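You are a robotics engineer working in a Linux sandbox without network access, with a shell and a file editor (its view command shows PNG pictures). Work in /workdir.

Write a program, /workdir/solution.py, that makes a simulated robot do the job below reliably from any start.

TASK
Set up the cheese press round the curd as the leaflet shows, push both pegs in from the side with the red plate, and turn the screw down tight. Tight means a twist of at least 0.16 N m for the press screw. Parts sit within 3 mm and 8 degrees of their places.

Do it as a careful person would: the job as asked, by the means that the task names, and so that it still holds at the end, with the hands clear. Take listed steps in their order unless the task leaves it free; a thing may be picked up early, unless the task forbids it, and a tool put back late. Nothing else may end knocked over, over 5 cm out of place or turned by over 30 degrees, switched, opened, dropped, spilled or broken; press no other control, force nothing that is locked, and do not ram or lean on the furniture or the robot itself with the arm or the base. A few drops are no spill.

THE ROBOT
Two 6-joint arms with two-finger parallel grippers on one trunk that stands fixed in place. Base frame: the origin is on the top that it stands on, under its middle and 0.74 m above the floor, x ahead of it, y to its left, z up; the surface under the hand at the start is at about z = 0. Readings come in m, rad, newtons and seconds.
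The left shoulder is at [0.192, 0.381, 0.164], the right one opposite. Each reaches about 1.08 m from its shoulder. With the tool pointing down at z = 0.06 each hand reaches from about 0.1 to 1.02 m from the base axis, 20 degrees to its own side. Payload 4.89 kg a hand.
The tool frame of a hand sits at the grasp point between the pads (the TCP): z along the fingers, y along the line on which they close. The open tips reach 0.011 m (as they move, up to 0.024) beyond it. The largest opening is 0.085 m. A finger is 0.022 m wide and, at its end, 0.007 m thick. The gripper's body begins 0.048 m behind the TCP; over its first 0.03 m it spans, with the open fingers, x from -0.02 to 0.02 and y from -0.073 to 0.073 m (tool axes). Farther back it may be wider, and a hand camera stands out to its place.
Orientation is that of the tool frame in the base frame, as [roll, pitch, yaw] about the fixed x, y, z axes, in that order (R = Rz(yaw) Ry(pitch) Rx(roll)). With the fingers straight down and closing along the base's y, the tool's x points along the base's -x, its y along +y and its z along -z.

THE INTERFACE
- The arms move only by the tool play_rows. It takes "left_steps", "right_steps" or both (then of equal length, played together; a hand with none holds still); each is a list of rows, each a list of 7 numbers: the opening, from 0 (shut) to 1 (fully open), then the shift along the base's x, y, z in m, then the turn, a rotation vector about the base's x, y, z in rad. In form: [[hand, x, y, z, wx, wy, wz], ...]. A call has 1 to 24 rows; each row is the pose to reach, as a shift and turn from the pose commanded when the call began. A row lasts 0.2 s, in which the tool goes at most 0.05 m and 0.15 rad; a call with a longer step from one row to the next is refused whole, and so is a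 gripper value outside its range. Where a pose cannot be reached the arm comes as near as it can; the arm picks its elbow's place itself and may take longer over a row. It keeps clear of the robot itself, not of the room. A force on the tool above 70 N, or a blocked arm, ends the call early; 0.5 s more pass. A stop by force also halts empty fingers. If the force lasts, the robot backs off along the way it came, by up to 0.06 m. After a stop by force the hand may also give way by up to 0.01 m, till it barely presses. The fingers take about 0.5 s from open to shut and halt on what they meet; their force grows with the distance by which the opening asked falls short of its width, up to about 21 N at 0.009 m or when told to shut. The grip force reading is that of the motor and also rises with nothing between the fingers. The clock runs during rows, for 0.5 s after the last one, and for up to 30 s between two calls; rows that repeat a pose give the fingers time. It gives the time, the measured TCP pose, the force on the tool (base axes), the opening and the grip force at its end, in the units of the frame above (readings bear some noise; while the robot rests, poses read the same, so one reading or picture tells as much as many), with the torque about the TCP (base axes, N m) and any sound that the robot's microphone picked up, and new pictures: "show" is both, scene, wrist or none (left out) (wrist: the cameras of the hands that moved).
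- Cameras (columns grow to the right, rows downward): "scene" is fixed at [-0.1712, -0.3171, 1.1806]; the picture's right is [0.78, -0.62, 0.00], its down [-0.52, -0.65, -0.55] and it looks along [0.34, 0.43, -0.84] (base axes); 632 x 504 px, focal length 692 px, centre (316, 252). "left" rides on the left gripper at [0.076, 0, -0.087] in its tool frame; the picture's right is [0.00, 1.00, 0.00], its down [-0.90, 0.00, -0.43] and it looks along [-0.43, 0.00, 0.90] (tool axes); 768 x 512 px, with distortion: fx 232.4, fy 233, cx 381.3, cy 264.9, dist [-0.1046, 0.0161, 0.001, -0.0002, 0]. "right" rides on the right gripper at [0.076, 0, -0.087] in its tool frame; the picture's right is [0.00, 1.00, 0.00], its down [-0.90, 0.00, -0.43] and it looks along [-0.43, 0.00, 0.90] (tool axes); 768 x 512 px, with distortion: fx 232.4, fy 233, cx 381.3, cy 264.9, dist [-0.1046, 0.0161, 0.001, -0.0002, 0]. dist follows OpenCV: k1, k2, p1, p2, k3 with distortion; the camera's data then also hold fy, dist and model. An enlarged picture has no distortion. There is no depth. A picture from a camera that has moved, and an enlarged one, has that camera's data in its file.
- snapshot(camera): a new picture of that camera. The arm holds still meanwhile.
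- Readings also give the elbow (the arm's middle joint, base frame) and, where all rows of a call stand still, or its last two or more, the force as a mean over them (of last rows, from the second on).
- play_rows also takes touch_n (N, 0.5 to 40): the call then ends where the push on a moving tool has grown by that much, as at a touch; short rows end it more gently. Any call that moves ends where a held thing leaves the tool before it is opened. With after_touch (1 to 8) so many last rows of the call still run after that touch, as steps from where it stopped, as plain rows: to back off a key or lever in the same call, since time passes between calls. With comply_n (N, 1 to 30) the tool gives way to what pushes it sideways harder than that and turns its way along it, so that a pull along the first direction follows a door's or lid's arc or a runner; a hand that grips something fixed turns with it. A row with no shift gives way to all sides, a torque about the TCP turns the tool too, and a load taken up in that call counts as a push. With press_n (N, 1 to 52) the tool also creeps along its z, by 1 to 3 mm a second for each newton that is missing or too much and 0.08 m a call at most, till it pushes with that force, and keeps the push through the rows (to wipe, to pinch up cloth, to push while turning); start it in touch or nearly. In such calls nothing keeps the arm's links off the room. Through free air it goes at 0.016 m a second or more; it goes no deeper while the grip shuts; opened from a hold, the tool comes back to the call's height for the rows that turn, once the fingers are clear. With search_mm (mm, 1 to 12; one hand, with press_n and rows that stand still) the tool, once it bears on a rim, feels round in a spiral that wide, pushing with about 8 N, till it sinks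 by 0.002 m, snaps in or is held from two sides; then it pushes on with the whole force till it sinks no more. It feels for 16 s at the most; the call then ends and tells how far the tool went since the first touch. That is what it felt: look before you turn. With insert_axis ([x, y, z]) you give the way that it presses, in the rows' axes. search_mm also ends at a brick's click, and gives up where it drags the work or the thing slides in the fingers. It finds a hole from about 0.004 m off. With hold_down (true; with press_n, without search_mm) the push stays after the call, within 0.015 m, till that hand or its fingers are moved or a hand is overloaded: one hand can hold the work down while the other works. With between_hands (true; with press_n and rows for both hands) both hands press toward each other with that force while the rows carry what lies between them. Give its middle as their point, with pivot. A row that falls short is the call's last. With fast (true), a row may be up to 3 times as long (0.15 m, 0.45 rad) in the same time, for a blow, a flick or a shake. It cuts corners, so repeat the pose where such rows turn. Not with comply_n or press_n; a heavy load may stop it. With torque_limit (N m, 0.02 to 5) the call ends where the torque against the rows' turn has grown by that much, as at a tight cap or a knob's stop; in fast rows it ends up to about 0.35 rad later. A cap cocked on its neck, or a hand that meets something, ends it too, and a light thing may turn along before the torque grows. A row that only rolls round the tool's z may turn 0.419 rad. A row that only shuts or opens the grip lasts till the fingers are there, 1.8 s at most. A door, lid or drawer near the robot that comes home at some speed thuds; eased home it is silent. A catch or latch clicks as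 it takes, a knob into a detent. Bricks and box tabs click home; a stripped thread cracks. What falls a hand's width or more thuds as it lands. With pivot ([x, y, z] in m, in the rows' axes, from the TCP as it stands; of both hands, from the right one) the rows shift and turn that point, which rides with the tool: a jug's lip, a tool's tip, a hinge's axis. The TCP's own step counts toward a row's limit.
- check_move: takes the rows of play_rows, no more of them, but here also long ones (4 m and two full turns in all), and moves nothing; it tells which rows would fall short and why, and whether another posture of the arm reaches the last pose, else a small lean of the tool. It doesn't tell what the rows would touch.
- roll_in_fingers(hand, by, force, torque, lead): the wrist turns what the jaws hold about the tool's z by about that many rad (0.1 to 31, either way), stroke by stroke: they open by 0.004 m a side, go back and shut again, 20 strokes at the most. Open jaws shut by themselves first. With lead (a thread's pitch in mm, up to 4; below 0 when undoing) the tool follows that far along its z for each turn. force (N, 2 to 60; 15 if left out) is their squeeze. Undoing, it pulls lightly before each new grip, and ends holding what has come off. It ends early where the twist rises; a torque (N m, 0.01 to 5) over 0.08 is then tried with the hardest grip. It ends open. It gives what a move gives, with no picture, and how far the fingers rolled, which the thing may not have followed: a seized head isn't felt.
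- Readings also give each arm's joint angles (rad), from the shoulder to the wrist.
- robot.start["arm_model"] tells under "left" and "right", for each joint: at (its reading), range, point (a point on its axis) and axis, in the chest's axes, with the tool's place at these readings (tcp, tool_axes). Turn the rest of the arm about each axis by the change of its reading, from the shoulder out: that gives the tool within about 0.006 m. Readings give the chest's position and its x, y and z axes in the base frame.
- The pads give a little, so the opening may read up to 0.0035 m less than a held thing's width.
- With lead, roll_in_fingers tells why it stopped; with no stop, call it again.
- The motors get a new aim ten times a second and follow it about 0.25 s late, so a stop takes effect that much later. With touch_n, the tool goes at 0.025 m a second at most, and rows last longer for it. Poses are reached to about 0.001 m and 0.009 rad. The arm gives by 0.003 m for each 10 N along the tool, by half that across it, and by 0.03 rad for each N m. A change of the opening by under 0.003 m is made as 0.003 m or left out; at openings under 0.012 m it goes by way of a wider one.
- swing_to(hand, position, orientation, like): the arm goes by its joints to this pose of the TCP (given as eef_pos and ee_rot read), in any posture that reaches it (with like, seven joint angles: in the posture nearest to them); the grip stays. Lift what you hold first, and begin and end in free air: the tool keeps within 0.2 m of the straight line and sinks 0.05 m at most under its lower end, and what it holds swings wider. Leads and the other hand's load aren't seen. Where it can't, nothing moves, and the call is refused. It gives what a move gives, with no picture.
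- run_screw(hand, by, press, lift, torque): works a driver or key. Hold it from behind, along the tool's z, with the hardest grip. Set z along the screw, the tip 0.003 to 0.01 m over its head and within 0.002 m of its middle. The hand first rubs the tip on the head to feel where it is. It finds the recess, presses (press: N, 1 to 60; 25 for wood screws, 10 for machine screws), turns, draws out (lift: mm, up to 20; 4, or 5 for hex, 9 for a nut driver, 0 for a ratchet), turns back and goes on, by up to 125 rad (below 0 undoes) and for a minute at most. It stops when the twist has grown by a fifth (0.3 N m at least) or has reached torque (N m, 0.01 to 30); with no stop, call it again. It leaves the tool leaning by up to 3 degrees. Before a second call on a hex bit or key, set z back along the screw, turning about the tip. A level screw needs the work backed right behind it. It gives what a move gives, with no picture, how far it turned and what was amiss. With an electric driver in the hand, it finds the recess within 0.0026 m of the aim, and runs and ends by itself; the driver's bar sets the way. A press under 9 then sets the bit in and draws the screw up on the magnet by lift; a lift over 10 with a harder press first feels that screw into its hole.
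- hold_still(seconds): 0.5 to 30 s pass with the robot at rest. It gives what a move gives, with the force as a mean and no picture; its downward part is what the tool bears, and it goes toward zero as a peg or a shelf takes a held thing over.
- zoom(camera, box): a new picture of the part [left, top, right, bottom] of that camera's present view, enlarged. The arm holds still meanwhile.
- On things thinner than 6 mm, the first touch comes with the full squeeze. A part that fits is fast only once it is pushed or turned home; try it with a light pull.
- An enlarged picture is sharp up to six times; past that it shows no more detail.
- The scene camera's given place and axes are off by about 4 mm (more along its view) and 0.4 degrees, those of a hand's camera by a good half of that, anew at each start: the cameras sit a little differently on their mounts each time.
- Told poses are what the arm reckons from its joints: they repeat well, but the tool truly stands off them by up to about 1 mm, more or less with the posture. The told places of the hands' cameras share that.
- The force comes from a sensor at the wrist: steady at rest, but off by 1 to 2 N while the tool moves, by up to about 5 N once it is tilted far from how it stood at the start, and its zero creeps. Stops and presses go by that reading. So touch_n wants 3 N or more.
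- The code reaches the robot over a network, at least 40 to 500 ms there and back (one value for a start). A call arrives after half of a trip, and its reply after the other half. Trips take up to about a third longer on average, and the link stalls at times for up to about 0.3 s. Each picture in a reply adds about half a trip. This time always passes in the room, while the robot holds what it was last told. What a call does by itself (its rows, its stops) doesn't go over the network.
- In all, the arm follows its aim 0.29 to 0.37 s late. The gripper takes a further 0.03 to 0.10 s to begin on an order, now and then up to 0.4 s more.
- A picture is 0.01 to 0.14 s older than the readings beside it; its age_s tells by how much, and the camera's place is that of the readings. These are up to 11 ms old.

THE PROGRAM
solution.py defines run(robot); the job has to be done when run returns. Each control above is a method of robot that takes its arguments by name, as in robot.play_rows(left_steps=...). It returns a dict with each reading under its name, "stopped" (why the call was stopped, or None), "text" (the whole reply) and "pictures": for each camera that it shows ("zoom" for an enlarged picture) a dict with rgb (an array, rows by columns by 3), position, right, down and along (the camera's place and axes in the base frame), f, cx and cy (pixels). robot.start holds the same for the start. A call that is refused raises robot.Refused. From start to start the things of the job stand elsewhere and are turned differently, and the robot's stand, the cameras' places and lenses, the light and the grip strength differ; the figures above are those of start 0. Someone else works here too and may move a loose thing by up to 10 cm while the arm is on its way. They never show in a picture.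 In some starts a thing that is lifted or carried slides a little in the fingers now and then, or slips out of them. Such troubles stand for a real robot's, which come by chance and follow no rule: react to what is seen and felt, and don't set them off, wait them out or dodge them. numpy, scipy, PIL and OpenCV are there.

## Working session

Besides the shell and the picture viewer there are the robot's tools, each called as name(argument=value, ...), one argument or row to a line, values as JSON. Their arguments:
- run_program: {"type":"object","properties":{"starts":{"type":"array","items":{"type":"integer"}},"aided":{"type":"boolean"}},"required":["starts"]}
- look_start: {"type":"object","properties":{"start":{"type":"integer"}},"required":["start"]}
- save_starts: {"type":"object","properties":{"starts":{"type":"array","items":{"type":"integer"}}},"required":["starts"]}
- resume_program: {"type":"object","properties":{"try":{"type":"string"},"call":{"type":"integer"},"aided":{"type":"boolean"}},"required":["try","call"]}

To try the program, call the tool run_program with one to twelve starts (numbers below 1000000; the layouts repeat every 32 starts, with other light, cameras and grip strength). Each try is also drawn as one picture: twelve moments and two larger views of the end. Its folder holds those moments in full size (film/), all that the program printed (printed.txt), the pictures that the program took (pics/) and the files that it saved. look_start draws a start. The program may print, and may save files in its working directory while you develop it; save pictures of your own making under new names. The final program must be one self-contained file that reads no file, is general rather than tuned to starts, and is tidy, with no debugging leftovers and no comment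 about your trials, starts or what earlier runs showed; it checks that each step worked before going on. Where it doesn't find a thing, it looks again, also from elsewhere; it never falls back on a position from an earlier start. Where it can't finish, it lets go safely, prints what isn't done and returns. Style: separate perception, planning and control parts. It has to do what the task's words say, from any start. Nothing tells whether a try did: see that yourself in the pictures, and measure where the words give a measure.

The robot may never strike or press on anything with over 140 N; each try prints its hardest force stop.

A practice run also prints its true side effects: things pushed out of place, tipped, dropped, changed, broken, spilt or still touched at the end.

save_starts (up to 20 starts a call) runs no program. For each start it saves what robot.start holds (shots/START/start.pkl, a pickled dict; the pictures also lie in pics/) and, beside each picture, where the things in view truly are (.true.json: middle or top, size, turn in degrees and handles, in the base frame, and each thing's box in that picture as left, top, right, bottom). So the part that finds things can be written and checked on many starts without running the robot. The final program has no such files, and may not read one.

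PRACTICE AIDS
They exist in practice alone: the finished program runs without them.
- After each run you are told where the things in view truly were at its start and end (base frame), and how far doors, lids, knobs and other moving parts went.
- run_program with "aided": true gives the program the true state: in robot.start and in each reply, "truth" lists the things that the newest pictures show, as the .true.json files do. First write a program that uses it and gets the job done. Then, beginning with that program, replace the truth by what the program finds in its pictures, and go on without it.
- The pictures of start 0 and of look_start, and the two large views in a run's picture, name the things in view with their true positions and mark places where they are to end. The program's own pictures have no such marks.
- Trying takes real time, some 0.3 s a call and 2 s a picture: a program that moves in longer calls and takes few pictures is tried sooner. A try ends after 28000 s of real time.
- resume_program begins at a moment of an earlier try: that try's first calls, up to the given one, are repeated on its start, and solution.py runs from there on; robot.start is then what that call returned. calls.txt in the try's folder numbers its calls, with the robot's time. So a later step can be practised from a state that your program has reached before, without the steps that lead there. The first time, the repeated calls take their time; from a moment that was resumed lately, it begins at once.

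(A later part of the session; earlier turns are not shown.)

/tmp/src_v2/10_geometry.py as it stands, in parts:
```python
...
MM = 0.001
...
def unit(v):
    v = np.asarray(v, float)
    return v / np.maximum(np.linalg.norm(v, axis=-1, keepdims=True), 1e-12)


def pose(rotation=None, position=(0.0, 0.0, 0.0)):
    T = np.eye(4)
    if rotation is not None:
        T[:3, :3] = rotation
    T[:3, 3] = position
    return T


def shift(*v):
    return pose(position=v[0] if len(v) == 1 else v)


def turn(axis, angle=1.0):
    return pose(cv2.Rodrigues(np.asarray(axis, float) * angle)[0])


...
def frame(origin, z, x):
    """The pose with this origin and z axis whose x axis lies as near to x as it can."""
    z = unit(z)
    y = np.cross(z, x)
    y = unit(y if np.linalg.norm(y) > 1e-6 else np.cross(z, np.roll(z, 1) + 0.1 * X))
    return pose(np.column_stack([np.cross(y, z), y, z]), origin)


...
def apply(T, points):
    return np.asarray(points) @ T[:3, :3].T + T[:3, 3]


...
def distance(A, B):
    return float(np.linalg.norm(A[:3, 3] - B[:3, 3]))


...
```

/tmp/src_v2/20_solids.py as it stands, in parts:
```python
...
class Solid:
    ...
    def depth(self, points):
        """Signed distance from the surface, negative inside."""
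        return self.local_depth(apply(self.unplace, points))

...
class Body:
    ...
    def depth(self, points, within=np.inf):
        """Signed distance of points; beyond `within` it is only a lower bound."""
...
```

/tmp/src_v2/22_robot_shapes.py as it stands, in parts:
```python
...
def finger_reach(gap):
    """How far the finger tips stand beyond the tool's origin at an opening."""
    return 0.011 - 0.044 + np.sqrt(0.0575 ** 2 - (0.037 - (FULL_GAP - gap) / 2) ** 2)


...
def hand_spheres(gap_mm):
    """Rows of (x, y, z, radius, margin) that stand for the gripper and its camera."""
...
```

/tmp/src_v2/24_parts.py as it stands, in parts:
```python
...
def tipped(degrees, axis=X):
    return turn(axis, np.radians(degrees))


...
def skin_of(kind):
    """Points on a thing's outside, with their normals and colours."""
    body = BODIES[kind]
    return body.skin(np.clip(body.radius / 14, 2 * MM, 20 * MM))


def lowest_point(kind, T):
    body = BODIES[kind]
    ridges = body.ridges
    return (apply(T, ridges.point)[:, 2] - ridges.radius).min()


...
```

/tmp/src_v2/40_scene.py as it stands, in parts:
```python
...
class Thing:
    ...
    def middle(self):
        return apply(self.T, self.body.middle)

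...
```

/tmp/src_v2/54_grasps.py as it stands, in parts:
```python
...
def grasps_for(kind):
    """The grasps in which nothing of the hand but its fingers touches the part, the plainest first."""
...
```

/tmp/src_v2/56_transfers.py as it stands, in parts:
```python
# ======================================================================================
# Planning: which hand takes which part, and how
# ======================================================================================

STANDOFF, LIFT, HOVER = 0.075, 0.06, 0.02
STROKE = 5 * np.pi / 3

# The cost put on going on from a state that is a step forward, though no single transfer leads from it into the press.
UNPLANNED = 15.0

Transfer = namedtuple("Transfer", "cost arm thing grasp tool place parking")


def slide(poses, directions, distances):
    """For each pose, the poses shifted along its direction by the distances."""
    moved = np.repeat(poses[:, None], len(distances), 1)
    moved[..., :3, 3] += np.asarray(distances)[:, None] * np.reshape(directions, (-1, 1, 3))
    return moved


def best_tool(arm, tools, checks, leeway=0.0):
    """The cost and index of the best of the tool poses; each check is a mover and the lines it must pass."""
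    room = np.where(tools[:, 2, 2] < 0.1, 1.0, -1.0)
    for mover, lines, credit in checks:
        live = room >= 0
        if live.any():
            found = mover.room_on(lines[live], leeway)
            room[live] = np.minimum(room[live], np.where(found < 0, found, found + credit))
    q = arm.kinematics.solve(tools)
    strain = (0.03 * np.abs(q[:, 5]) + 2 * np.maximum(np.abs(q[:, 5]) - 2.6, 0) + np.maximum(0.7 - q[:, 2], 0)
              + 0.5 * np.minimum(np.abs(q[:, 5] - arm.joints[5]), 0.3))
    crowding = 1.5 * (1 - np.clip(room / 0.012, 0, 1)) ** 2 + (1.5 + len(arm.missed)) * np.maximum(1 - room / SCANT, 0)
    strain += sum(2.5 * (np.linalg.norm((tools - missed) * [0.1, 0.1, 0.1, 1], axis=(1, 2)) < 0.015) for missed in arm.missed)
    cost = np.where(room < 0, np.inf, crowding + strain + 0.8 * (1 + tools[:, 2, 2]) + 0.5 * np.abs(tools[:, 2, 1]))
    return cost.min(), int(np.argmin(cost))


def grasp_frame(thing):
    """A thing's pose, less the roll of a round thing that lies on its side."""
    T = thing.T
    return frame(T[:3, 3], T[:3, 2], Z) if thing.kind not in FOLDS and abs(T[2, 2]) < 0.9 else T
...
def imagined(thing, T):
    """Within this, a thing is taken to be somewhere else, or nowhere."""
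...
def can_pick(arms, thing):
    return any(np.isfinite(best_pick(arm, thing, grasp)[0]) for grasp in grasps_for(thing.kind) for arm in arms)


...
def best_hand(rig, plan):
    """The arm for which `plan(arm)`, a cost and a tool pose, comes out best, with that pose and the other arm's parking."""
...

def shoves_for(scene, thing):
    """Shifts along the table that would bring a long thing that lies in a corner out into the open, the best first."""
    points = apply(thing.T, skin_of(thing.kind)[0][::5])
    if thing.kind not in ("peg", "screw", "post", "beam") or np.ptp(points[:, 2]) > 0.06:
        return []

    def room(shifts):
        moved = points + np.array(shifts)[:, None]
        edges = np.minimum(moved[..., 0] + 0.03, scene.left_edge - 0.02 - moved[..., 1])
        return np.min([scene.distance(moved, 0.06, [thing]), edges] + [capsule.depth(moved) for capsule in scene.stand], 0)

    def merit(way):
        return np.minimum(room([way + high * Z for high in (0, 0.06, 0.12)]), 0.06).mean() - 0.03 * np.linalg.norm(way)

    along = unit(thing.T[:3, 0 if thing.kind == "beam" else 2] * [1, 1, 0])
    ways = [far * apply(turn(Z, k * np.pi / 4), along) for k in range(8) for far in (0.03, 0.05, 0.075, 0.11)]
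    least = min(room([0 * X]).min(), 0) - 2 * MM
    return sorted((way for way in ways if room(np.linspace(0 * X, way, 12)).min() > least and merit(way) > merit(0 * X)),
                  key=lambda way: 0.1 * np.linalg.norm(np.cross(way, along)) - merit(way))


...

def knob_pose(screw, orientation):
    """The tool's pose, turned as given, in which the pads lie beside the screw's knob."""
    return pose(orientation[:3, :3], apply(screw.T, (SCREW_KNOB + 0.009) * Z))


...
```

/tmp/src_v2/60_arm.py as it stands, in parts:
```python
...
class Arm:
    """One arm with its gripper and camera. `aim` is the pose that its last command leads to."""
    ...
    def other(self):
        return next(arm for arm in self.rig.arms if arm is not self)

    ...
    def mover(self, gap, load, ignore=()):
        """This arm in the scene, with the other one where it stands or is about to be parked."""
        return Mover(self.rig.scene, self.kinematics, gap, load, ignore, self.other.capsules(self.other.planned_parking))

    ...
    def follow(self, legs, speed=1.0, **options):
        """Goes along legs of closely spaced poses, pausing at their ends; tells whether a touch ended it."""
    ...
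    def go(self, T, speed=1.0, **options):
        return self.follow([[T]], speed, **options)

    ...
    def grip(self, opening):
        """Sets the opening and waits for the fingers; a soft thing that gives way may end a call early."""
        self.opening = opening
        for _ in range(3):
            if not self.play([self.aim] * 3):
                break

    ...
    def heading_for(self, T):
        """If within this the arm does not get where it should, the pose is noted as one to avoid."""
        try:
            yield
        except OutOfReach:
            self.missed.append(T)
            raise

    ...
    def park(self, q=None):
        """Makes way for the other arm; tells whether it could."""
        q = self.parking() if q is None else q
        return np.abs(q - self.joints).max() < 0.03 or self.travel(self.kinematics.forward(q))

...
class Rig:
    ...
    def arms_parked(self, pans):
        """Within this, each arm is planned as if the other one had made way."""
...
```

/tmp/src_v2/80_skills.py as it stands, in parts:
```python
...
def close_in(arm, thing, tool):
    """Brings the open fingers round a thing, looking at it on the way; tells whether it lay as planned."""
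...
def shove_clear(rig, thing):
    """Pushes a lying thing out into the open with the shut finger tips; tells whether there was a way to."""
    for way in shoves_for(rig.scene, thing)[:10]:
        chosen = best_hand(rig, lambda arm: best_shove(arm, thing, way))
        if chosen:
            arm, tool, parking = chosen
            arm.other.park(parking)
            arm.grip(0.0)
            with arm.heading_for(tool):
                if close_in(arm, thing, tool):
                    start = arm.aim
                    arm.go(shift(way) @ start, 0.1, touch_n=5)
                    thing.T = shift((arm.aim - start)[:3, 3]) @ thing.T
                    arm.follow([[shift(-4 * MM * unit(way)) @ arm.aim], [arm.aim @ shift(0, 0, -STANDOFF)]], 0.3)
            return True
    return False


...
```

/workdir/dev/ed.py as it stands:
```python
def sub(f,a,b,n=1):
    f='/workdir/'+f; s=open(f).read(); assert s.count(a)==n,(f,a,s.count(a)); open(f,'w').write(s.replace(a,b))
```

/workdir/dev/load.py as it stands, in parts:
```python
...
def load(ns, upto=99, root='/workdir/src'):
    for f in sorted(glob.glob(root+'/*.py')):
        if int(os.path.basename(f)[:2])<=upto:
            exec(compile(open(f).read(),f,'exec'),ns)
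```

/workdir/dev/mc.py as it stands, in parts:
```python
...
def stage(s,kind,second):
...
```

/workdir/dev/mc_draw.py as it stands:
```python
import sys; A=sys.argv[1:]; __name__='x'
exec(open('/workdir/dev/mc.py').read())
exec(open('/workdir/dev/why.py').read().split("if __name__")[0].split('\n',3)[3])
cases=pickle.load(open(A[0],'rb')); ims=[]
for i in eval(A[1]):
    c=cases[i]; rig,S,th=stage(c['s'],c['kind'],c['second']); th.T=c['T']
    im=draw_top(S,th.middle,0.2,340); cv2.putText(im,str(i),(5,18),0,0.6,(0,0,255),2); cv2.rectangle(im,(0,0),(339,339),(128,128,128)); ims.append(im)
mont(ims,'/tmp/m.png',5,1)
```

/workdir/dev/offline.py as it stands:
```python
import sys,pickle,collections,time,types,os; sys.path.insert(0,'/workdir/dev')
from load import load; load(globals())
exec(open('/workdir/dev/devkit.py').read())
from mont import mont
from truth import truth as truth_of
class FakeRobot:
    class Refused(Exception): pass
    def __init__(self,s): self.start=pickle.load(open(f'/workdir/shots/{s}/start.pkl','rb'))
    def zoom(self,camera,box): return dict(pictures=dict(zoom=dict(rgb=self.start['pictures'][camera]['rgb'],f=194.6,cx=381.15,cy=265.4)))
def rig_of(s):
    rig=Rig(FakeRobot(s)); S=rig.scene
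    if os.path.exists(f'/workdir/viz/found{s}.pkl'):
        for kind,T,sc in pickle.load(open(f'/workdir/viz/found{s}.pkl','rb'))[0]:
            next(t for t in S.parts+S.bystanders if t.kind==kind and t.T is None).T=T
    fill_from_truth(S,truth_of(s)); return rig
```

```bash
cd /workdir; cat > /tmp/e1.py <<'EOF'
exec(open('/workdir/dev/ed.py').read())
s=open('src/56_transfers.py').read()
a=s.index('def shoves_for'); b=s.index('def knob_pose')
s=s[:a]+s[b:]
open('src/56_transfers.py','w').write(s)
open('src/57_shoves.py','w').write('''# ======================================================================================
# Planning: pushing a part out of a corner where it can't be gripped
# ======================================================================================

# How far the finger tips stay over the floor, and how far short of the part they come down.
SKIM, RUN_UP = 2 * MM, 8.5 * MM


def shoves_for(scene, thing):
    """Level shifts that would bring a thing out into the open, the best first; at most two in each direction."""
    points = apply(thing.T, skin_of(thing.kind)[0][::5])
    under = np.append(thing.middle[:2], lowest_point(thing.kind, thing.T) - 4 * MM)

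    def room(shifts):
        moved = points + np.array(shifts)[:, None]
        edges = np.minimum(moved[..., 0] + 0.03, scene.left_edge - 0.02 - moved[..., 1])
        return np.min([scene.distance(moved, 0.06, [thing]), edges] + [capsule.depth(moved) for capsule in scene.stand], 0)

    def merit(way):
        return np.minimum(room([way + high * Z for high in (0, 0.06, 0.12)]), 0.06).mean() - 0.03 * np.linalg.norm(way)

    def open_to(way):
        borne = under[2] < 0.01 or scene.distance((under + way)[None], 0.01, [thing])[0] < 0
        return borne and room(np.linspace(0 * X, way, 16)).min() > least and merit(way) > at_present

    length = thing.T[:3, 0 if thing.kind == "beam" else 2]
    along, slender = unit(length * [1, 1, 0] + 1e-6 * X), thing.kind in ("peg", "screw", "post", "beam")
    least, at_present, ways = min(room([0 * X]).min(), 0) - 2 * MM, merit(0 * X), []
    for heading in np.radians(np.arange(0, 360, 7.5)):
        lengths = (far * apply(turn(Z, heading), along) for far in (0.015, 0.03, 0.05, 0.075, 0.11, 0.16, 0.22))
        found = sorted(filter(open_to, lengths), key=merit)
        ways += found[-1:] + [way for way in found if np.linalg.norm(way) < 0.7 * np.linalg.norm(found[-1])][-1:]
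    return sorted(ways, key=lambda way: 0.1 * slender * np.linalg.norm(np.cross(way, along)) - merit(way))


def free_run(tools, ahead, points):
    """How far the shut finger tips go from each pose till they squarely meet one of the points, if they ever do."""
    half = np.array([0.011, 0.0073, 0.019])
    local = (points - tools[:, None, :3, 3]) @ tools[:, :3, :3] - (finger_reach(0) - half[2]) * Z
    heading = (ahead @ tools[:, :3, :3])[:, None] + 1e-9
    abreast, span = local / heading, (half - 1.5 * MM) / np.abs(heading)
    enter, leave = (abreast - span).max(2), (abreast + span).min(2)
    return np.where(enter < leave, enter, np.inf).min(1)


def shoving_poses(thing, way):
    """Poses from which the shut finger tips would meet a thing's rear end, and what each one's slant and offset cost."""
    ahead, aside = unit(way), unit(np.cross(Z, way))
    points = apply(thing.T, skin_of(thing.kind)[0])
    rear = points[points @ ahead < (points @ ahead).min() + 3 * MM].mean(0) * [1, 1, 0] + (points[:, 2].min() + SKIM) * Z
    tips, tools, costs = list(itertools.product((-0.011, 0.011), (-0.0073, 0.0073), [finger_reach(0)])), [], []
    for yaw, lean, sway in itertools.product((0, 90, 180, 270), (0, -20, -40, 15), (0, -12, 12, -25, 25, -40, 40)):
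        R = tipped(sway, ahead) @ tipped(lean, aside) @ frame((0, 0, 0), -Z, ahead) @ tipped(yaw, Z)
        corners = apply(R, tips)
        low = corners[corners[:, 2] < corners[:, 2].min() + 4 * MM]
        for offset in (0, -3, 3, -6, 6, -9, 9, -13, 13):
            tools.append(shift(rear + offset * MM * aside - np.append(low[:, :2].mean(0), low[:, 2].min())) @ R)
            costs.append(abs(offset) / 10)
    tools, costs = np.array(tools), np.array(costs)
    run = free_run(tools, ahead, points)
    tools, costs, run = (values[np.isfinite(run)] for values in (tools, costs, run))
    tools[:, :3, 3] += (run - RUN_UP)[:, None] * ahead
    return tools, costs


def best_shove(arm, thing, way, tools, costs):
    """The cost of the best of the poses from which to push a thing along a way, and that pose."""
    beside, backing = arm.mover(0, None, [thing]), np.linspace(0, STANDOFF, 6)
    cost, best = best_tool(arm, tools, [(arm.mover(0, None), slide(tools, -tools[:, :3, 2], backing), 0),
                                        (beside, slide(tools, way, np.linspace(1, 0, 12)), 0),
                                        (beside, slide(shift(way) @ tools, -tools[:, :3, 2], backing), 0)], costs=costs)
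    return cost, tools[best]


def plan_shove(rig, thing):
    """An arm, its starting pose, the other arm's parking and the way for a shove, or None.

    A shove after which the thing can be picked up is preferred to one that only gains room."""
    fallback = None
    for way in shoves_for(rig.scene, thing)[:30] if np.ptp(thing.corners[:, 2]) < 0.1 else ():
        with imagined(thing, shift(way - RUN_UP * unit(way)) @ thing.T), rig.arms_parked(Arm.PARKING):
            frees = can_pick(rig.ready_arms, thing)
        if frees or not fallback:
            poses = shoving_poses(thing, way)
            chosen = best_hand(rig, lambda arm: best_shove(arm, thing, way, *poses))
            if chosen and frees:
                return *chosen, way
            fallback = fallback or chosen and (*chosen, way)
    return fallback
''')
sub('src/56_transfers.py','def best_tool(arm, tools, checks, leeway=0.0):','def best_tool(arm, tools, checks, leeway=0.0, costs=0.0):')
sub('src/56_transfers.py','cost = np.where(room < 0, np.inf, crowding + strain +','cost = np.where(room < 0, np.inf, costs + crowding + strain +')
sub('src/80_skills.py','''    """Pushes a lying thing out into the open with the shut finger tips; tells whether there was a way to."""
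    for way in shoves_for(rig.scene, thing)[:10]:
        chosen = best_hand(rig, lambda arm: best_shove(arm, thing, way))
        if chosen:
            arm, tool, parking = chosen
            arm.other.park(parking)
            arm.grip(0.0)
            with arm.heading_for(tool):
                if close_in(arm, thing, tool):
                    start = arm.aim
                    arm.go(shift(way) @ start, 0.1, touch_n=5)
                    thing.T = shift((arm.aim - start)[:3, 3]) @ thing.T
                    arm.follow([[shift(-4 * MM * unit(way)) @ arm.aim], [arm.aim @ shift(0, 0, -STANDOFF)]], 0.3)
            return True
    return False
''','''    """Pushes a lying thing out into the open with the shut finger tips; tells whether there was a way to."""
    shove = plan_shove(rig, thing)
    if not shove:
        return False
    arm, tool, parking, way = shove
    arm.other.park(parking)
    arm.grip(0.0)
    with arm.heading_for(tool):
        if close_in(arm, thing, tool):
            start = arm.aim
            arm.go(shift(way) @ start, 0.1, touch_n=5)
            thing.T = shift((arm.aim - start)[:3, 3]) @ thing.T
            arm.follow([[shift(-4 * MM * unit(way)) @ arm.aim], [arm.aim @ shift(0, 0, -STANDOFF)]], 0.3)
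    return True
''')
EOF
python /tmp/e1.py; cat > dev/mc_hooks.py <<'EOF'
def sim_shove(rig,th,out):
    P=plan_shove(rig,th)
    if P:
        way=P[3]; th.T=shift(way-7*MM*unit(way))@th.T; out.append(f'shove{np.linalg.norm(way)*1000:.0f}{P[0].name[0]}/t{np.degrees(np.arccos(-P[1][2,2])):.0f}'); return True
    return False
EOF
timeout 570 python dev/mc.py run /tmp/mc/a.pkl "[3,7,16,27,30,32,33,34,40,49,51,55]"
```

```text
3 FAIL 9 peg 1 [ 0.39 -0.17] gap1 peg:r1.6/g0.3 355s
```

```bash
cd /workdir; cat > /tmp/p1.py <<'EOF'
import sys; A=sys.argv[1:]; __name__='x'
exec(open('/workdir/dev/mc.py').read())
cases=pickle.load(open(A[0],'rb'))
c=cases[int(A[1])]; rig,S,th=stage(c['s'],c['kind'],c['second']); th.T=c['T']
t=time.process_time(); W=shoves_for(S,th); print('ways',len(W),time.process_time()-t)
t=time.process_time()
with rig.arms_parked(Arm.PARKING): print('parked',time.process_time()-t); print(can_pick(rig.arms,th),time.process_time()-t,len(grasps_for(th.kind)))
for way in W[:8]:
    t=time.process_time(); poses=shoving_poses(th,way); t1=time.process_time(); ch=best_hand(rig,lambda arm: best_shove(arm,th,way,*poses)); t2=time.process_time()
    with imagined(th,shift(way)@th.T), rig.arms_parked(Arm.PARKING): f=can_pick(rig.arms,th)
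    print((way*1000).round(),len(poses[0]),bool(ch),f,round(t1-t,2),round(t2-t1,2),round(time.process_time()-t2,2))
EOF
python /tmp/p1.py /tmp/mc/a.pkl 3; python /tmp/p1.py /tmp/mc/a.pkl 7;  sort -n /tmp/mc/b[01].txt | grep FAIL | tail -n +12; wc -l /tmp/mc/b[01].txt
```

```text
ways 33 1.9452770119999998
parked 0.05347787000000004
False 2.92108698 138
[-86. -69.   0.] 976 False True 0.1 9.13 0.08
[-76. -80.   0.] 976 False True 0.09 8.72 0.07
[-94. -57.   0.] 984 False True 0.09 6.36 0.06
[-101.  -44.    0.] 984 False True 0.08 7.56 0.08
[-106.  -31.    0.] 1008 False True 0.1 6.41 0.07
[-109.  -17.    0.] 814 False True 0.08 5.33 0.06
[-64. -39.   0.] 984 False True 0.08 5.0 0.06
[-58. -47.   0.] 976 False True 0.08 4.76 0.06
ways 50 1.732606874
parked 0.03566131600000011
False 2.6718305599999996 138
[  34. -104.    0.] 718 False True 0.1 3.93 0.07
[ 33. -68.   0.] 702 False True 0.09 4.22 0.07
[ 33. -38.   0.] 722 False True 0.08 4.33 0.09
[ 37. -33.   0.] 718 False True 0.1 4.32 0.07
[  20. -108.    0.] 746 False True 0.09 4.44 0.08
[ 27. -42.   0.] 722 False True 0.09 4.39 0.09
[ 23. -71.   0.] 718 False True 0.11 4.39 0.07
[ 41. -63.   0.] 722 False True 0.09 4.38 0.08
94 FAIL 2 follower 1 [ 0.46 -0.02] gap4 284s
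98 FAIL 6 follower 1 [ 0.35 -0.14] gap1 post:l15.5/g0.0 465s
99 FAIL 1 follower 1 [ 0.24 -0.03] gap1 12s
103 FAIL 9 hoop 1 [0.46 0.13] gap1 8s
117 FAIL 18 hoop 1 [0.45 0.18] gap5 8s
120 FAIL 16 curd 1 [0.56 0.31] gap37 7s
122 FAIL 7 curd 1 [0.41 0.17] gap3 6s
123 FAIL 13 curd 1 [0.49 0.43] gap2 6s
133 FAIL 6 curd 1 [ 0.43 -0.07] gap2 24s
135 FAIL 4 curd 1 [0.48 0.1 ] gap2 7s
  64 /tmp/mc/b0.txt
  90 /tmp/mc/b1.txt
 154 total
```

```bash
cd /workdir; python dev/mc_draw.py /tmp/mc/b.pkl "[94,98,99,103,117,120,122,123,133,135]"; sort -n /tmp/mc/b[01].txt | tail -n 40
```

```text
117 FAIL 18 hoop 1 [0.45 0.18] gap5 8s
118 ok   17 hoop 0 [0.46 0.3 ] gap2 hoop:r0.9/g0.0 2s
119 ok   12 hoop 1 [0.52 0.14] gap3 hoop:l2.4/g0.8 4s
120 FAIL 16 curd 1 [0.56 0.31] gap37 7s
121 ok   19 curd 0 [0.33 0.52] gap4 curd:l2.2/g0.0 7s
122 FAIL 7 curd 1 [0.41 0.17] gap3 6s
123 FAIL 13 curd 1 [0.49 0.43] gap2 6s
124 ok   18 curd 0 [0.34 0.45] gap3 curd:l2.3/g0.0 5s
125 ok   6 curd 1 [0.24 0.34] gap92 curd:l6.2/g3.0 curd:l2.2/g0.0 56s
126 ok   8 curd 1 [0.49 0.25] gap215 curd:l6.1/g3.0 curd:r2.1/g0.0 36s
127 ok   15 curd 1 [0.38 0.04] gap2 curd:l6.5/g3.0 curd:l2.2/g0.0 56s
128 ok   3 curd 0 [0.36 0.45] gap2 curd:l2.7/g0.0 5s
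129 ok   15 curd 0 [0.53 0.2 ] gap2 curd:l2.8/g0.0 13s
130 ok   5 curd 0 [0.4  0.19] gap20 curd:l2.3/g0.0 7s
131 ok   8 curd 1 [0.46 0.13] gap14 curd:l7.0/g3.0 curd:r2.1/g0.0 54s
132 FAIL 8 curd 1 [ 0.46 -0.03] gap4 4s
133 FAIL 6 curd 1 [ 0.43 -0.07] gap2 24s
135 FAIL 4 curd 1 [0.48 0.1 ] gap2 7s
137 ok   7 curd 1 [0.43 0.12] gap1 curd:r7.9/g3.0 curd:l2.2/g0.0 44s
139 ok   4 curd 0 [ 0.45 -0.01] gap1 curd:l2.8/g0.0 12s
141 ok   2 drainer 0 [0.31 0.48] gap143 drainer:l2.9/g0.0 12s
143 ok   10 drainer 0 [0.27 0.32] gap3 drainer:l3.6/g0.3 15s
145 ok   10 drainer 0 [0.26 0.17] gap21 drainer:r2.5/g0.0 20s
147 ok   17 drainer 0 [0.32 0.12] gap254 drainer:r2.4/g0.0 24s
149 ok   3 drainer 0 [0.3  0.46] gap3 drainer:l3.4/g0.3 8s
151 ok   10 drainer 0 [0.26 0.2 ] gap2 drainer:l3.0/g0.0 20s
153 ok   5 drainer 0 [0.34 0.05] gap4 drainer:r2.8/g0.0 18s
155 ok   3 drainer 0 [0.24 0.48] gap1 drainer:l4.4/g1.1 10s
157 ok   10 drainer 0 [0.47 0.08] gap1 drainer:r3.0/g0.0 16s
159 ok   8 drainer 0 [ 0.18 -0.1 ] gap1 drainer:r2.7/g0.0 20s
161 ok   1 dish 0 [0.3  0.14] gap4 dish:l1.5/g0.0 16s
163 ok   3 dish 0 [0.49 0.3 ] gap2 dish:l1.8/g0.0 12s
165 ok   12 dish 0 [0.27 0.08] gap3 dish:r1.3/g0.0 15s
167 ok   13 dish 0 [0.17 0.24] gap3 dish:l1.4/g0.0 14s
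169 ok   12 dish 0 [0.28 0.09] gap2 dish:r1.3/g0.0 11s
171 ok   19 dish 0 [0.31 0.35] gap4 dish:l1.5/g0.0 6s
173 ok   16 dish 0 [0.34 0.19] gap2 dish:l1.5/g0.0 11s
175 ok   6 dish 0 [0.21 0.18] gap21 dish:l1.3/g0.0 17s
177 ok   6 dish 0 [0.21 0.07] gap4 dish:l1.4/g0.0 19s
179 ok   5 dish 0 [ 0.27 -0.04] gap2 dish:r1.3/g0.0 15s
```

View /tmp/m.png

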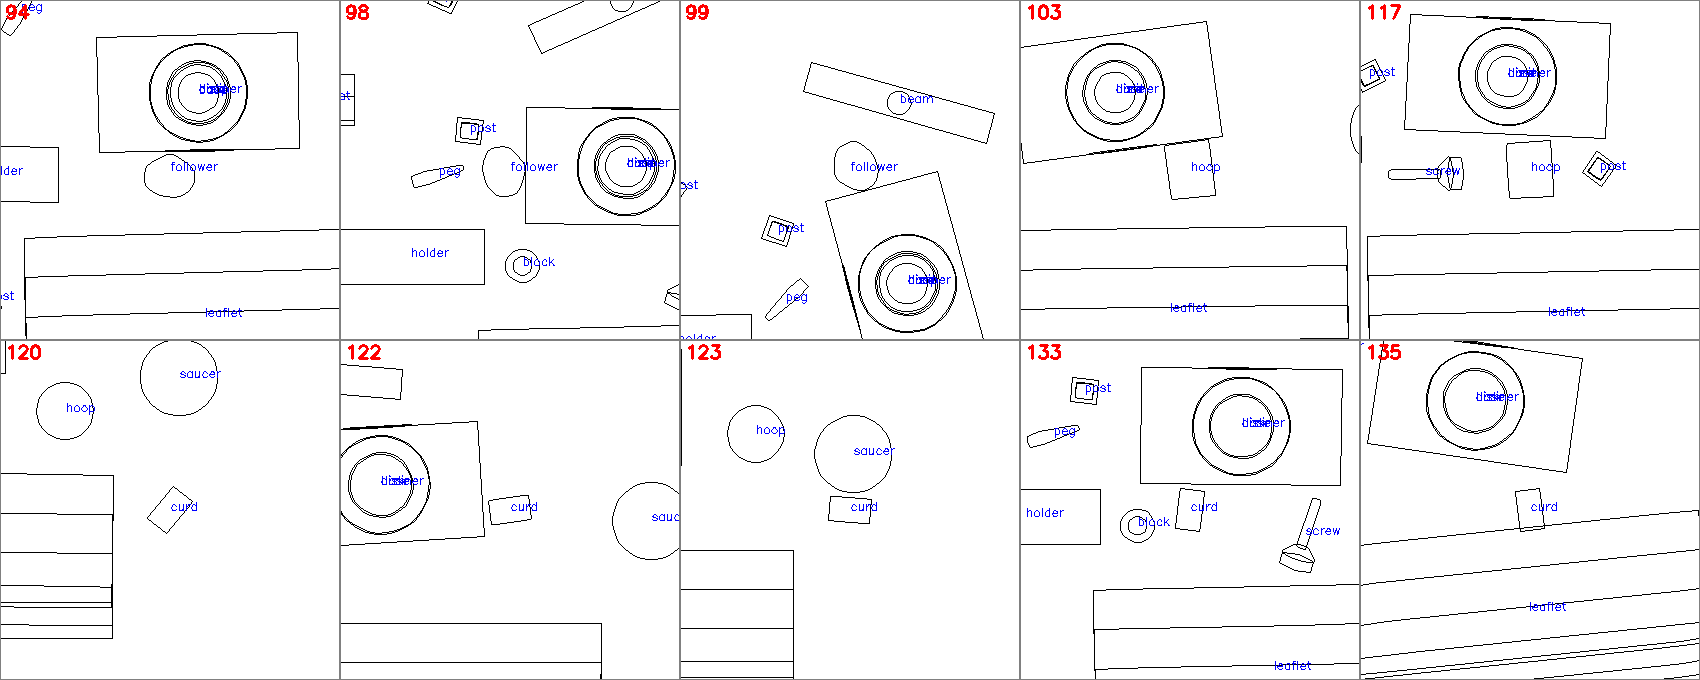

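```bash
cd /workdir; kill -- -$(cat /tmp/bash_jobs.1000/65d936c8199b/pid); cat > /tmp/e2.py <<'EOF'
exec(open('/workdir/dev/ed.py').read())
sub('src/57_shoves.py','''def shoving_poses(thing, way):
    """Poses from which the shut finger tips would meet a thing's rear end, and what each one's slant and offset cost."""
''','''def hand_fits(scene, tools, ignore=()):
    """Which of the poses leave room for the shut hand, wherever the arm may be; the finger tips are tried first."""
    fits, spheres = np.ones(len(tools), bool), hand_spheres(0)
    for group in (spheres[:16], spheres[-6:], spheres[16:-6]):
        centres = group[:, :3] @ tools[fits, :3, :3].transpose(0, 2, 1) + tools[fits, None, :3, 3]
        needed = group[:, 3] + group[:, 4]
        fits[fits] = (np.minimum(scene.distance(centres, needed, ignore), centres[..., 2]) >= needed).all(1)
    return fits


def shoving_poses(scene, thing, way):
    """Poses from which the shut finger tips could push a thing's rear end along a way, and what their offsets cost."""
''')
sub('src/57_shoves.py','''    tools, costs = np.array(tools), np.array(costs)
    run = free_run(tools, ahead, points)
    tools, costs, run = (values[np.isfinite(run)] for values in (tools, costs, run))
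    tools[:, :3, 3] += (run - RUN_UP)[:, None] * ahead
    return tools, costs
''','''    tools, costs = np.array(tools), np.array(costs)
    run = free_run(tools, ahead, points)
    live = np.isfinite(run)
    tools[live, :3, 3] += (run[live, None] - RUN_UP) * ahead
    for part in (0, 1, 0.5):
        live[live] = hand_fits(scene, shift(part * way) @ tools[live], [thing] if part else [])
    best = np.flatnonzero(live)[np.argsort(costs[live], kind="stable")[:150]]
    return tools[best], costs[best]
''')
s=open('src/57_shoves.py').read()
s=s[:s.index('    fallback = None\n')]+'''    fallback = None
    for way in shoves_for(rig.scene, thing) if np.ptp(thing.corners[:, 2]) < 0.1 else ():
        tools, costs = shoving_poses(rig.scene, thing, way)
        chosen = len(tools) and best_hand(rig, lambda arm: best_shove(arm, thing, way, tools, costs))
        if chosen:
            with imagined(thing, shift(way - RUN_UP * unit(way)) @ thing.T), rig.arms_parked(Arm.PARKING):
                if can_pick(rig.ready_arms, thing):
                    return *chosen, way
            fallback = fallback or (*chosen, way)
    return fallback
'''
open('src/57_shoves.py','w').write(s)
EOF
python /tmp/e2.py; sed -i 's/shoving_poses(th,way)/shoving_poses(S,th,way)/; s/ch=best_hand/ch=len(poses[0]) and best_hand/; s/W\[:8\]/W/' /tmp/p1.py; python /tmp/p1.py /tmp/mc/a.pkl 7
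```

```text
ways 50 2.036363573
parked 0.04316567399999993
False 2.994740737 138
[  34. -104.    0.] 0 False True 0.11 0.0 0.07
[ 33. -68.   0.] 0 False True 0.11 0.0 0.08
[ 33. -38.   0.] 0 False True 0.11 0.0 0.08
[ 37. -33.   0.] 0 False True 0.11 0.0 0.08
[  20. -108.    0.] 0 False True 0.12 0.0 0.08
[ 27. -42.   0.] 0 False True 0.11 0.0 0.09
[ 23. -71.   0.] 0 False True 0.11 0.0 0.08
[ 41. -63.   0.] 0 False True 0.12 0.0 0.08
[ 41. -28.   0.] 0 False True 0.11 0.0 0.08
[29. -6.  0.] 0 False True 0.12 0.0 0.14
[30. -2.  0.] 0 False True 0.12 0.0 0.14
[ 28. -10.   0.] 0 False True 0.11 0.0 0.15
[30.  2.  0.] 0 False True 0.1 0.0 0.1
[ 27. -14.   0.] 0 False True 0.09 0.0 0.13
[29.  6.  0.] 0 False True 0.11 0.0 0.11
[ 22. -45.   0.] 0 False True 0.1 0.0 0.08
[ 25. -17.   0.] 0 False True 0.12 0.0 0.17
[28.  9.  0.] 0 False True 0.12 0.0 0.12
[ 45. -23.   0.] 0 False True 0.11 0.0 0.07
[38. 33.  0.] 0 False True 0.11 0.0 0.07
[ 22. -20.   0.] 0 False True 0.1 0.0 0.13
[27. 13.  0.] 0 False True 0.1 0.0 0.1
[33. 37.  0.] 0 False True 0.11 0.0 0.08
[42. 27.  0.] 0 False True 0.12 0.0 0.08
[ 14. -74.   0.] 0 False True 0.12 0.0 0.09
[ 20. -23.   0.] 0 False True 0.12 0.0 0.18
[25. 16.  0.] 0 False True 0.13 0.0 0.21
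[28. 41.  0.] 3 True True 0.13 0.19 0.08
[23. 20.  0.] 0 False True 0.11 0.0 0.28
[   6. -110.    0.] 0 False True 0.11 0.0 0.08
[34. 67.  0.] 1 True True 0.12 0.13 0.08
[ 33. 157.   0.] 5 True True 0.14 0.24 0.07
[20. 22.  0.] 0 False True 0.12 0.0 0.4
[15. -1.  0.] 0 False True 0.12 0.0 0.65
[15. -3.  0.] 0 False True 0.11 0.0 0.65
[15.  1.  0.] 0 False True 0.11 0.0 0.56
[23. 45.  0.] 4 True True 0.11 0.22 0.37
[14. -5.  0.] 0 False True 0.12 0.0 0.69
[15.  3.  0.] 0 False True 0.12 0.0 0.69
[  4. -75.   0.] 0 False True 0.12 0.0 0.35
[ 36. 104.   0.] 3 True True 0.13 0.18 0.12
[14.  5.  0.] 0 False True 0.12 0.0 0.66
[17. 25.  0.] 3 True True 0.12 0.17 0.64
[14.  7.  0.] 0 False True 0.12 0.0 0.68
[25. 71.  0.] 10 True True 0.12 0.38 0.58
[ 22. 108.   0.] 12 True True 0.15 0.52 0.65
[  -8. -110.    0.] 2 False True 0.12 0.3 2.05
[ -6. -75.   0.] 0 False False 0.12 0.0 2.97
[ 2. 30.  0.] 46 True False 0.17 2.58 2.97
[ 1. 15.  0.] 53 True False 0.17 2.89 2.94
```

```bash
cd /workdir; (timeout 570 python dev/mc.py run /tmp/mc/a.pkl "[7,16,27,30,32,33,34,40,49,51,55,3]" > /tmp/mc/r0.txt 2>&1 &) ; timeout 570 python dev/mc.py run /tmp/mc/b.pkl "[22,26,33,37,49,55,57,64,71,74,79,103,117,120,122,123,132,133,135,99]"; cat /tmp/mc/r0.txt
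```

```text
22 ok   2 post 1 [ 0.5 -0.1] gap4 post:r0.6/g0.0 shove160r/t19 post:r3.5/g1.3 post:r0.7/g0.0 12s
26 ok   6 post 1 [ 0.25 -0.09] gap3 post:r0.6/g0.0 shove110r/t19 post:l3.3/g1.7 post:l0.5/g0.0 18s
33 ok   1 post 1 [ 0.33 -0.07] gap4 shove30r/t19 post:r8.0/g3.5 post:r0.6/g0.0 28s
37 FAIL 13 post 1 [ 0.46 -0.02] gap2 shove15l/t19 29s
49 ok   0 beam 0 [0.27 0.31] gap4 shove50l/t42 beam:l1.7/g0.8 21s
55 ok   18 beam 0 [0.26 0.12] gap1 shove50l/t19 beam:l0.8/g0.0 22s
57 ok   2 beam 1 [0.25 0.  ] gap3 shove50r/t54 beam:l20.0/g3.0 beam:r0.6/g0.0 25s
64 ok   6 block 1 [ 0.44 -0.06] gap5 shove50r/t12 block:l3.4/g1.6 27s
71 ok   16 block 2 [0.43 0.03] gap4 shove160l/t29 block:l5.8/g2.0 block:l2.3/g1.1 22s
74 FAIL 16 block 2 [ 0.43 -0.01] gap2 19s
79 ok   3 block 1 [0.29 0.39] gap1 shove75l/t19 block:l10.4/g2.5 block:l5.7/g1.6 23s
103 ok   9 hoop 1 [0.46 0.13] gap1 shove110l/t41 hoop:l2.3/g0.8 13s
117 FAIL 18 hoop 1 [0.45 0.18] gap5 17s
120 ok   16 curd 1 [0.56 0.31] gap37 shove30l/t12 curd:l6.7/g3.0 curd:l2.2/g0.0 54s
122 ok   7 curd 1 [0.41 0.17] gap3 shove75l/t42 curd:l6.1/g3.0 curd:l2.2/g0.0 41s
123 ok   13 curd 1 [0.49 0.43] gap2 shove110l/t23 curd:l6.3/g3.0 curd:l2.2/g0.0 56s
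132 ok   8 curd 1 [ 0.46 -0.03] gap4 shove160r/t12 curd:l6.2/g3.0 curd:r2.2/g0.0 36s
133 ok   6 curd 1 [ 0.43 -0.07] gap2 shove50r/t23 curd:l8.2/g3.5 curd:l2.3/g0.0 52s
135 ok   4 curd 1 [0.48 0.1 ] gap2 shove160l/t23 curd:l6.4/g3.0 curd:l2.2/g0.0 37s
7 ok   4 peg 1 [0.44 0.06] gap3 peg:r1.5/g0.3 shove50l/t54 peg:l5.1/g0.8 48s
16 ok   8 peg 1 [ 0.27 -0.  ] gap1 peg:r2.4/g0.3 shove160r/t19 peg:l2.0/g0.3 35s
27 ok   0 peg 1 [0.29 0.3 ] gap1 peg:l1.4/g0.3 shove75r/t54 peg:l12.0/g4.3 peg:l3.5/g0.0 72s
30 ok   5 peg 1 [ 0.33 -0.08] gap3 shove220r/t12 peg:r1.5/g0.3 27s
32 ok   15 peg 1 [0.27 0.03] gap4 peg:r3.7/g1.1 shove160r/t12 peg:r1.5/g0.3 36s
33 ok   2 peg 1 [ 0.41 -0.27] gap2 shove30r/t19 peg:r5.9/g2.6 32s
34 ok   1 peg 1 [ 0.32 -0.06] gap3 peg:r1.7/g0.3 shove160r/t23 peg:l2.6/g0.3 35s
40 ok   18 peg 1 [ 0.38 -0.  ] gap3 peg:r2.5/g0.3 shove160r/t44 peg:l2.3/g0.3 31s
49 ok   14 peg 1 [0.36 0.1 ] gap2 peg:l1.5/g0.3 shove110l/t42 peg:l3.1/g0.3 32s
51 ok   0 peg 1 [0.36 0.19] gap2 shove160l/t12 peg:l2.0/g0.3 29s
55 ok   9 peg 1 [ 0.3  -0.04] gap4 shove220l/t44 peg:l2.4/g0.3 32s
3 FAIL 9 peg 1 [ 0.39 -0.17] gap1 peg:r1.6/g0.3 27s
```

```bash
cd /workdir; grep -n "class Body" -A40 src/20_solids.py | head -70; cat dev/drop.py; cat dev/spy.py | head -120
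```

```text
223:class Body:
224-    """Solids joined together, less the holes cut from them; solids without a colour are not looked for."""
225-
226-    def __init__(self, solids, holes=(), spacing=3 * MM):
227-        self.solids, self.holes, self.spacing = list(solids), list(holes), spacing
228-        corners = np.vstack([s.corners() for s in self.solids])
229-        self.low, self.high = corners.min(0), corners.max(0)
230-        self.middle = (self.low + self.high) / 2
231-        self.radius = np.linalg.norm(self.high - self.middle)
232-
233-    def depth(self, points, within=np.inf):
234-        """Signed distance of points; beyond `within` it is only a lower bound."""
235-        points = np.asarray(points)
236-        gap = np.maximum(np.abs(points - self.middle) - (self.high - self.middle), 0)
237-        d = np.sqrt(np.einsum("...i,...i", gap, gap))
238-        near = d <= within
239-        if near.any():
240-            p = points[near]
241-            exact = np.min([s.depth(p) for s in self.solids], axis=0)
242-            for hole in self.holes:
243-                exact = np.maximum(exact, -hole.depth(p))
244-            d[near] = exact
245-        return d
246-
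247-    @cached_property
248-    def ridges(self):
249-        found = [s.ridges(self.spacing) for s in self.solids if s.colour]
250-        for hole in self.holes:
251-            rim = hole.ridges(self.spacing / 2)
252-            mouth = np.abs(np.min([s.depth(rim.point) for s in self.solids], axis=0)) < 0.2 * MM
253-            rim = Ridges(*[field[mouth] for field in rim])
254-            opens1 = (np.min([s.depth(rim.point + MM * rim.normal1) for s in self.solids], axis=0) > 0.5 * MM)[:, None]
255-            found.append(rim._replace(normal1=np.where(opens1, rim.normal1, -rim.normal1),
256-                                      normal2=np.where(opens1, -rim.normal2, rim.normal2)))
257-        return join(found)
258-
259-    def outline(self, eye):
260-        """The edges that may show to an eye at this place, hidden or not."""
261-        r = self.ridges
262-        sight = unit(eye - r.point)
263-        facing1, facing2 = np.sum(r.normal1 * sight, 1) > 0, np.sum(r.normal2 * sight, 1) > 0
# ---- development only: lets parts go in mid-carry, to practise the recovery (build after dev/spy.py)
import random
DROP = dict(left=None, done=Counter(), chance=globals().get('CHANCE', 0.55), kinds=globals().get('DROP_KINDS', KIT))
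def _arm_drop(r, x, arm, o):
    if o in (0, CURD_GAP) and not arm.load and not SPY.get('wind'):
        DROP['left'] = random.randint(8, 55) if random.random() < DROP['chance'] else None
hook(Arm, 'grip', after=_arm_drop)
_play = Arm.play
def _dropping(arm, poses, **options):
    kind = arm.load and arm.load.thing.kind
    if not kind or options or DROP['left'] is None or DROP['done'][kind] >= KIT.count(kind) or kind not in DROP['kinds'] or poses[0] is poses[-1]:
        return _play(arm, poses, **options)
    if DROP['left'] >= len(poses):
        DROP['left'] -= len(poses)
        return _play(arm, poses, **options)
    k, DROP['left'] = DROP['left'], None
    DROP['done'][kind] += 1
    poses = list(poses[:k + 3]); poses += [poses[-1]] * (k + 3 - len(poses)); poses = poses[:24]
    rows = [[min(max((arm.opening if i < min(k, 22) else arm.gap + 0.009) / FULL_GAP, 0.0), 1.0), *(T[:3, 3] - arm.aim[:3, 3]), *rotvec_between(arm.aim, T)] for i, T in enumerate(poses)]
    arm.rig.call('play_rows', **{f'{arm.name}_steps': np.array(rows).tolist()})
    arm.aim = arm.tool
    log('  STOP (made) drop of', kind, 'at', np.round(apply(arm.tool @ arm.load.T, arm.load.thing.body.middle), 3))
    return 'the held thing left the tool'
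Arm.play = _dropping
def _truth_after(r, x, rig, spot):
    for t in SPY['truth']:
        kind = ALL.get(t['name'])
        if kind in KIT:
            near = min([np.linalg.norm(p.middle - t['centre']) for p in rig.scene.of_kind(kind) if p.T is not None] + [9])
            if near > 0.005: log('  STOP (off)', kind, t['centre'], 'tilt', t.get('tilt'), f'{near*1000:.0f} mm')
hook(G, 'look_again', after=_truth_after)
# ---- development logging (never part of the final program)
import pickle, sys, time, traceback
exec(open('/workdir/dev/devkit.py').read())
SPY = dict(n=0, truth=[], rig=None, looks=[], quiet=0)
RESUME = globals().get('RESUME')
def log(*a, **k):
    rig = SPY['rig']
    with open('log.txt', 'a') as f: print(f"[{SPY['n']} {rig.state['clock'] if rig else 0:.0f}s c{time.process_time():.0f}]", *a, file=f, **k)
class Counted:
    def __init__(self, robot): self.__dict__.update(robot=robot, Refused=robot.Refused, start=robot.start)
    def __getattr__(self, name):
        f = getattr(self.robot, name)
        def g(**kw):
            SPY['n'] += 1; r = f(**kw)
            if r.get('truth'): SPY['truth'] = r['truth']
            if r.get('stopped') and 'as much as' not in r['stopped']: log('  STOP', name, r['stopped'][:150])
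            if name == 'play_rows' and 'short' in r['text']: log('  TEXT', r['text'][max(r['text'].index('short') - 30, 0):][:130].replace('\n', ' '))
            for k in r:
                if 'sound' in k or 'heard' in k: log('  SOUND', r[k])
            return r
        return g
def snap(rig):
    S = rig.scene; things = S.parts + S.bystanders
    return dict(state={k: v for k, v in rig.state.items() if k not in ('pictures', 'truth')}, edge=S.left_edge,
                things=[(t.T, t.held, t.fitted, t.side) for t in things],
                arms=[dict(cal=a.camera.calibrated, corr=a.camera.correction, aim=a.aim, opening=a.opening, table=np.median(np.vstack(a.camera.samples), 0),
                           load=a.load and (things.index(a.load.thing), a.load.T)) for a in rig.arms])
def restore(rig, ck):
    S = rig.scene; things = S.parts + S.bystanders; S.left_edge = ck['edge']
    for t, v in zip(things, ck['things']): t.T, t.held, t.fitted, t.side = v
    for a, c in zip(rig.arms, ck['arms']):
        a.camera.correction = c['corr']; a.camera.calibrated = c.get('cal', True); a.aim = c['aim']; a.opening = c['opening']; a.camera.samples = [np.tile(c['table'], (50000, 1))]
        a.load = c['load'] and Load(things[c['load'][0]], c['load'][1])
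    if ck.get('heights') is not None: S.set_clutter(ck["heights"], [])
def err(kind, T):
    c = [np.array(t['centre']) - apply(T, BODIES[kind].middle) for t in SPY['truth'] if ALL.get(t['name']) == kind]
    return 'e' + str(np.round(-min(c, key=np.linalg.norm) * 1000, 1)) if c else ''
def hook(owner, name, before=None, after=None):
    f = owner[name] if isinstance(owner, dict) else getattr(owner, name)
    def g(*a, **k):
        x = before(*a, **k) if before else None
        r = f(*a, **k)
        if after: after(r, x, *a, **k)
        return r
    owner.__setitem__(name, g) if isinstance(owner, dict) else setattr(owner, name, g)
G = globals(); mm = lambda v: np.round(np.asarray(v) * 1000, 1)
def _look(v, x, arm, *a, **k):
    if a and a[0] is not None and not SPY['quiet'] and v.shows(v.project(a[0])).mean() < 0.95: log(f'    look covers {v.shows(v.project(a[0])).mean():.2f} f{v.lens[0,0]:.0f}')
    SPY['looks'].append(dict(n=SPY['n'], arm=arm.name, lens=v.lens, truth=SPY['truth'], **snap(arm.rig)))
    with open('looks.pkl', 'ab') as f: pickle.dump(SPY['looks'][-1], f)
hook(Arm, 'look', after=_look)
def _refit(r, T0, S, t, views, *a, **k):
    if not SPY['quiet'] or r < 0.7: log(f'    refit {t.kind} {r:.2f} v{len(views)} d{mm(t.middle - apply(T0, t.body.middle))} r{mm(np.linalg.norm(rotvec_between(T0, t.T))):.0f}', err(t.kind, t.T))
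hook(Scene, 'refit', lambda S, t, *a, **k: t.T, _refit)
def _held(r, x, kind, T, tool, *a):
    T = T[0]; m = BODIES[kind].middle; log(f'    held {kind} {r.score:.2f} d{mm((apply(r.T, m) - apply(T, m)) @ tool[:3, :3])} r{np.round(rotvec_between(T, r.T) @ tool[:3, :3] * 1000)}', err(kind, r.T))
hook(G, 'fit_held', after=_held)
def _found(r, x, *a, **k):
    if r or not SPY['quiet']: log('    found', *[f'{s.kind} {s.score:.2f} {np.round(apply(s.T, BODIES[s.kind].middle)[:2], 2)}' for s in r], sep=' | ')
hook(G, 'find_things', after=_found)
def quiet(d): SPY['quiet'] += d
for name in ('explore', 'look_again'): hook(G, name, lambda *a: quiet(1), lambda *a: quiet(-1))
for name in ('look_again', 'search_table', 'set_aside', 'push_home', 'tighten'):
    hook(G, name, lambda *a, name=name: log('--', name, np.round(a[1], 3) if name == 'look_again' else ''))
for name in ('relocate', 'relocate_press'): hook(Scene, name, after=lambda r, x, *a, name=name, **k: log('   ', name, r))
hook(Scene, 'calibrate', after=lambda r, x, S, cam, name, views: log('  calibrate', name, r, len(views), mm(cam.correction[:3, 3]), mm(rotvec_between(np.eye(4), cam.correction))))
hook(G, 'red_plate_seen', after=lambda r, x, *a: log(f'  red {r:.2f}'))
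hook(G, 'plan_step', after=lambda P, x, rig, kind, failed: log('==', kind, P and f'{P.thing.kind} {P.arm.name} cost {P.cost:.2f} g{P.grasp.cost:.2f} w{P.grasp.width*1000:.0f}/{P.grasp.gap*1000:.0f} tilt {np.degrees(np.arccos(-P.tool[2,2].clip(-1,1))):.0f} side {P.place.side} at {np.round(P.thing.middle,3)} park {P.parking[0]:.1f}'))
def _go(r, x, arm, T, *a, **k):
    if 'touch_n' in k and (r or k['touch_n'] < 10): log(f"    go touch {k['touch_n']} -> {r} off{mm(arm.tool[:3, 3] - T[:3, 3])} F{arm.reading('force')} gap {arm.gap*1000:.1f}")
hook(Arm, 'go', after=_go)
hook(Arm, 'grip', after=lambda r, x, arm, o: o in (0, CURD_GAP) and log(f"    grip gap {arm.gap*1000:.1f} f{arm.reading('grasp_force')}"))
hook(Arm, 'play', after=lambda r, x, arm, poses, **k: (r == 'fell short' and log('  SHORT', mm(arm.tool[:3, 3] - poses[-1][:3, 3]), np.round(arm.joints, 2)),
     SPY.get('wind') and (r or abs(arm.reading('moment')[2]) > 0.07) and log(f"    wind q{arm.joints[5]:.2f} m{arm.reading('moment')[2]:.2f} gap {arm.gap*1000:.1f}")))
hook(G, 'wind', lambda *a: SPY.update(wind=1), lambda *a: SPY.update(wind=0))
hook(G, 'push_in', after=lambda r, x, arm, place, *a: log('  pushed', arm.load.thing.kind, mm(misfit(arm.load.thing.kind, arm.tool @ arm.load.T, place))))
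def _seat(S, part): return [mm(misfit(part.kind, part.T, p)) for p in open_places(S, part.kind)]
hook(G, 'seat', _seat, lambda r, x, S, part: min(abs(m[0]) + m[1] for m in x) < 30 and log('  seat', part.kind, r, min(x, key=lambda m: m[1])))
hook(G, 'check_peg', after=lambda r, x, arm, peg: log('  peg gap', mm(peg_gap(arm.rig.scene, peg))))
hook(G, 'check_screw', after=lambda r, x, arm, s: log('  screw gap', mm(screw_gap(arm.rig.scene)), err('screw', s.T)))
hook(Job, 'note', lambda job, t: (SPY.update(quiet=0), log('TROUBLE', t), 'worked out' in str(t) and log(traceback.format_exc())))
def _ck(job):
    if job.explored and not any(a.load for a in job.rig.arms):
        pickle.dump(dict(snap(job.rig), heights=job.scene.heights, doubtful=job.doubtful, tight=job.tight), open(f"ck{SPY['n']:04d}.pkl", 'wb'))
hook(Job, 'recover', _ck)
_run, _explore, _Job = run, explore, Job
def run(robot):
    r = Counted(robot)
    if RESUME:
        ck = pickle.load(open(f'/workdir/runs/{RESUME[0]}/ck{RESUME[1]:04d}.pkl', 'rb')); SPY['n'] = RESUME[1]
        r.start = {**ck['state'], **robot.start, 'pictures': pickle.load(open('/workdir/shots/0/start.pkl', 'rb'))['pictures']}
    def job_of(rig):
        SPY['rig'] = rig; job = _Job(rig)
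        if RESUME: restore(rig, ck); job.doubtful, job.tight, job.explored = ck['doubtful'], ck['tight'], True
        return job
    G['Job'] = job_of
    _run(r); log('END')
def _centred(r, x, arm):
    log('  centred', mm(x), '->', mm(((arm.tool @ arm.load.T)[:3, 3] - arm.rig.scene.base.T[:3, 3])[:2]))
hook(G, 'centre_mould', lambda arm: ((arm.tool @ arm.load.T)[:3, 3] - arm.rig.scene.base.T[:3, 3])[:2], _centred)
```

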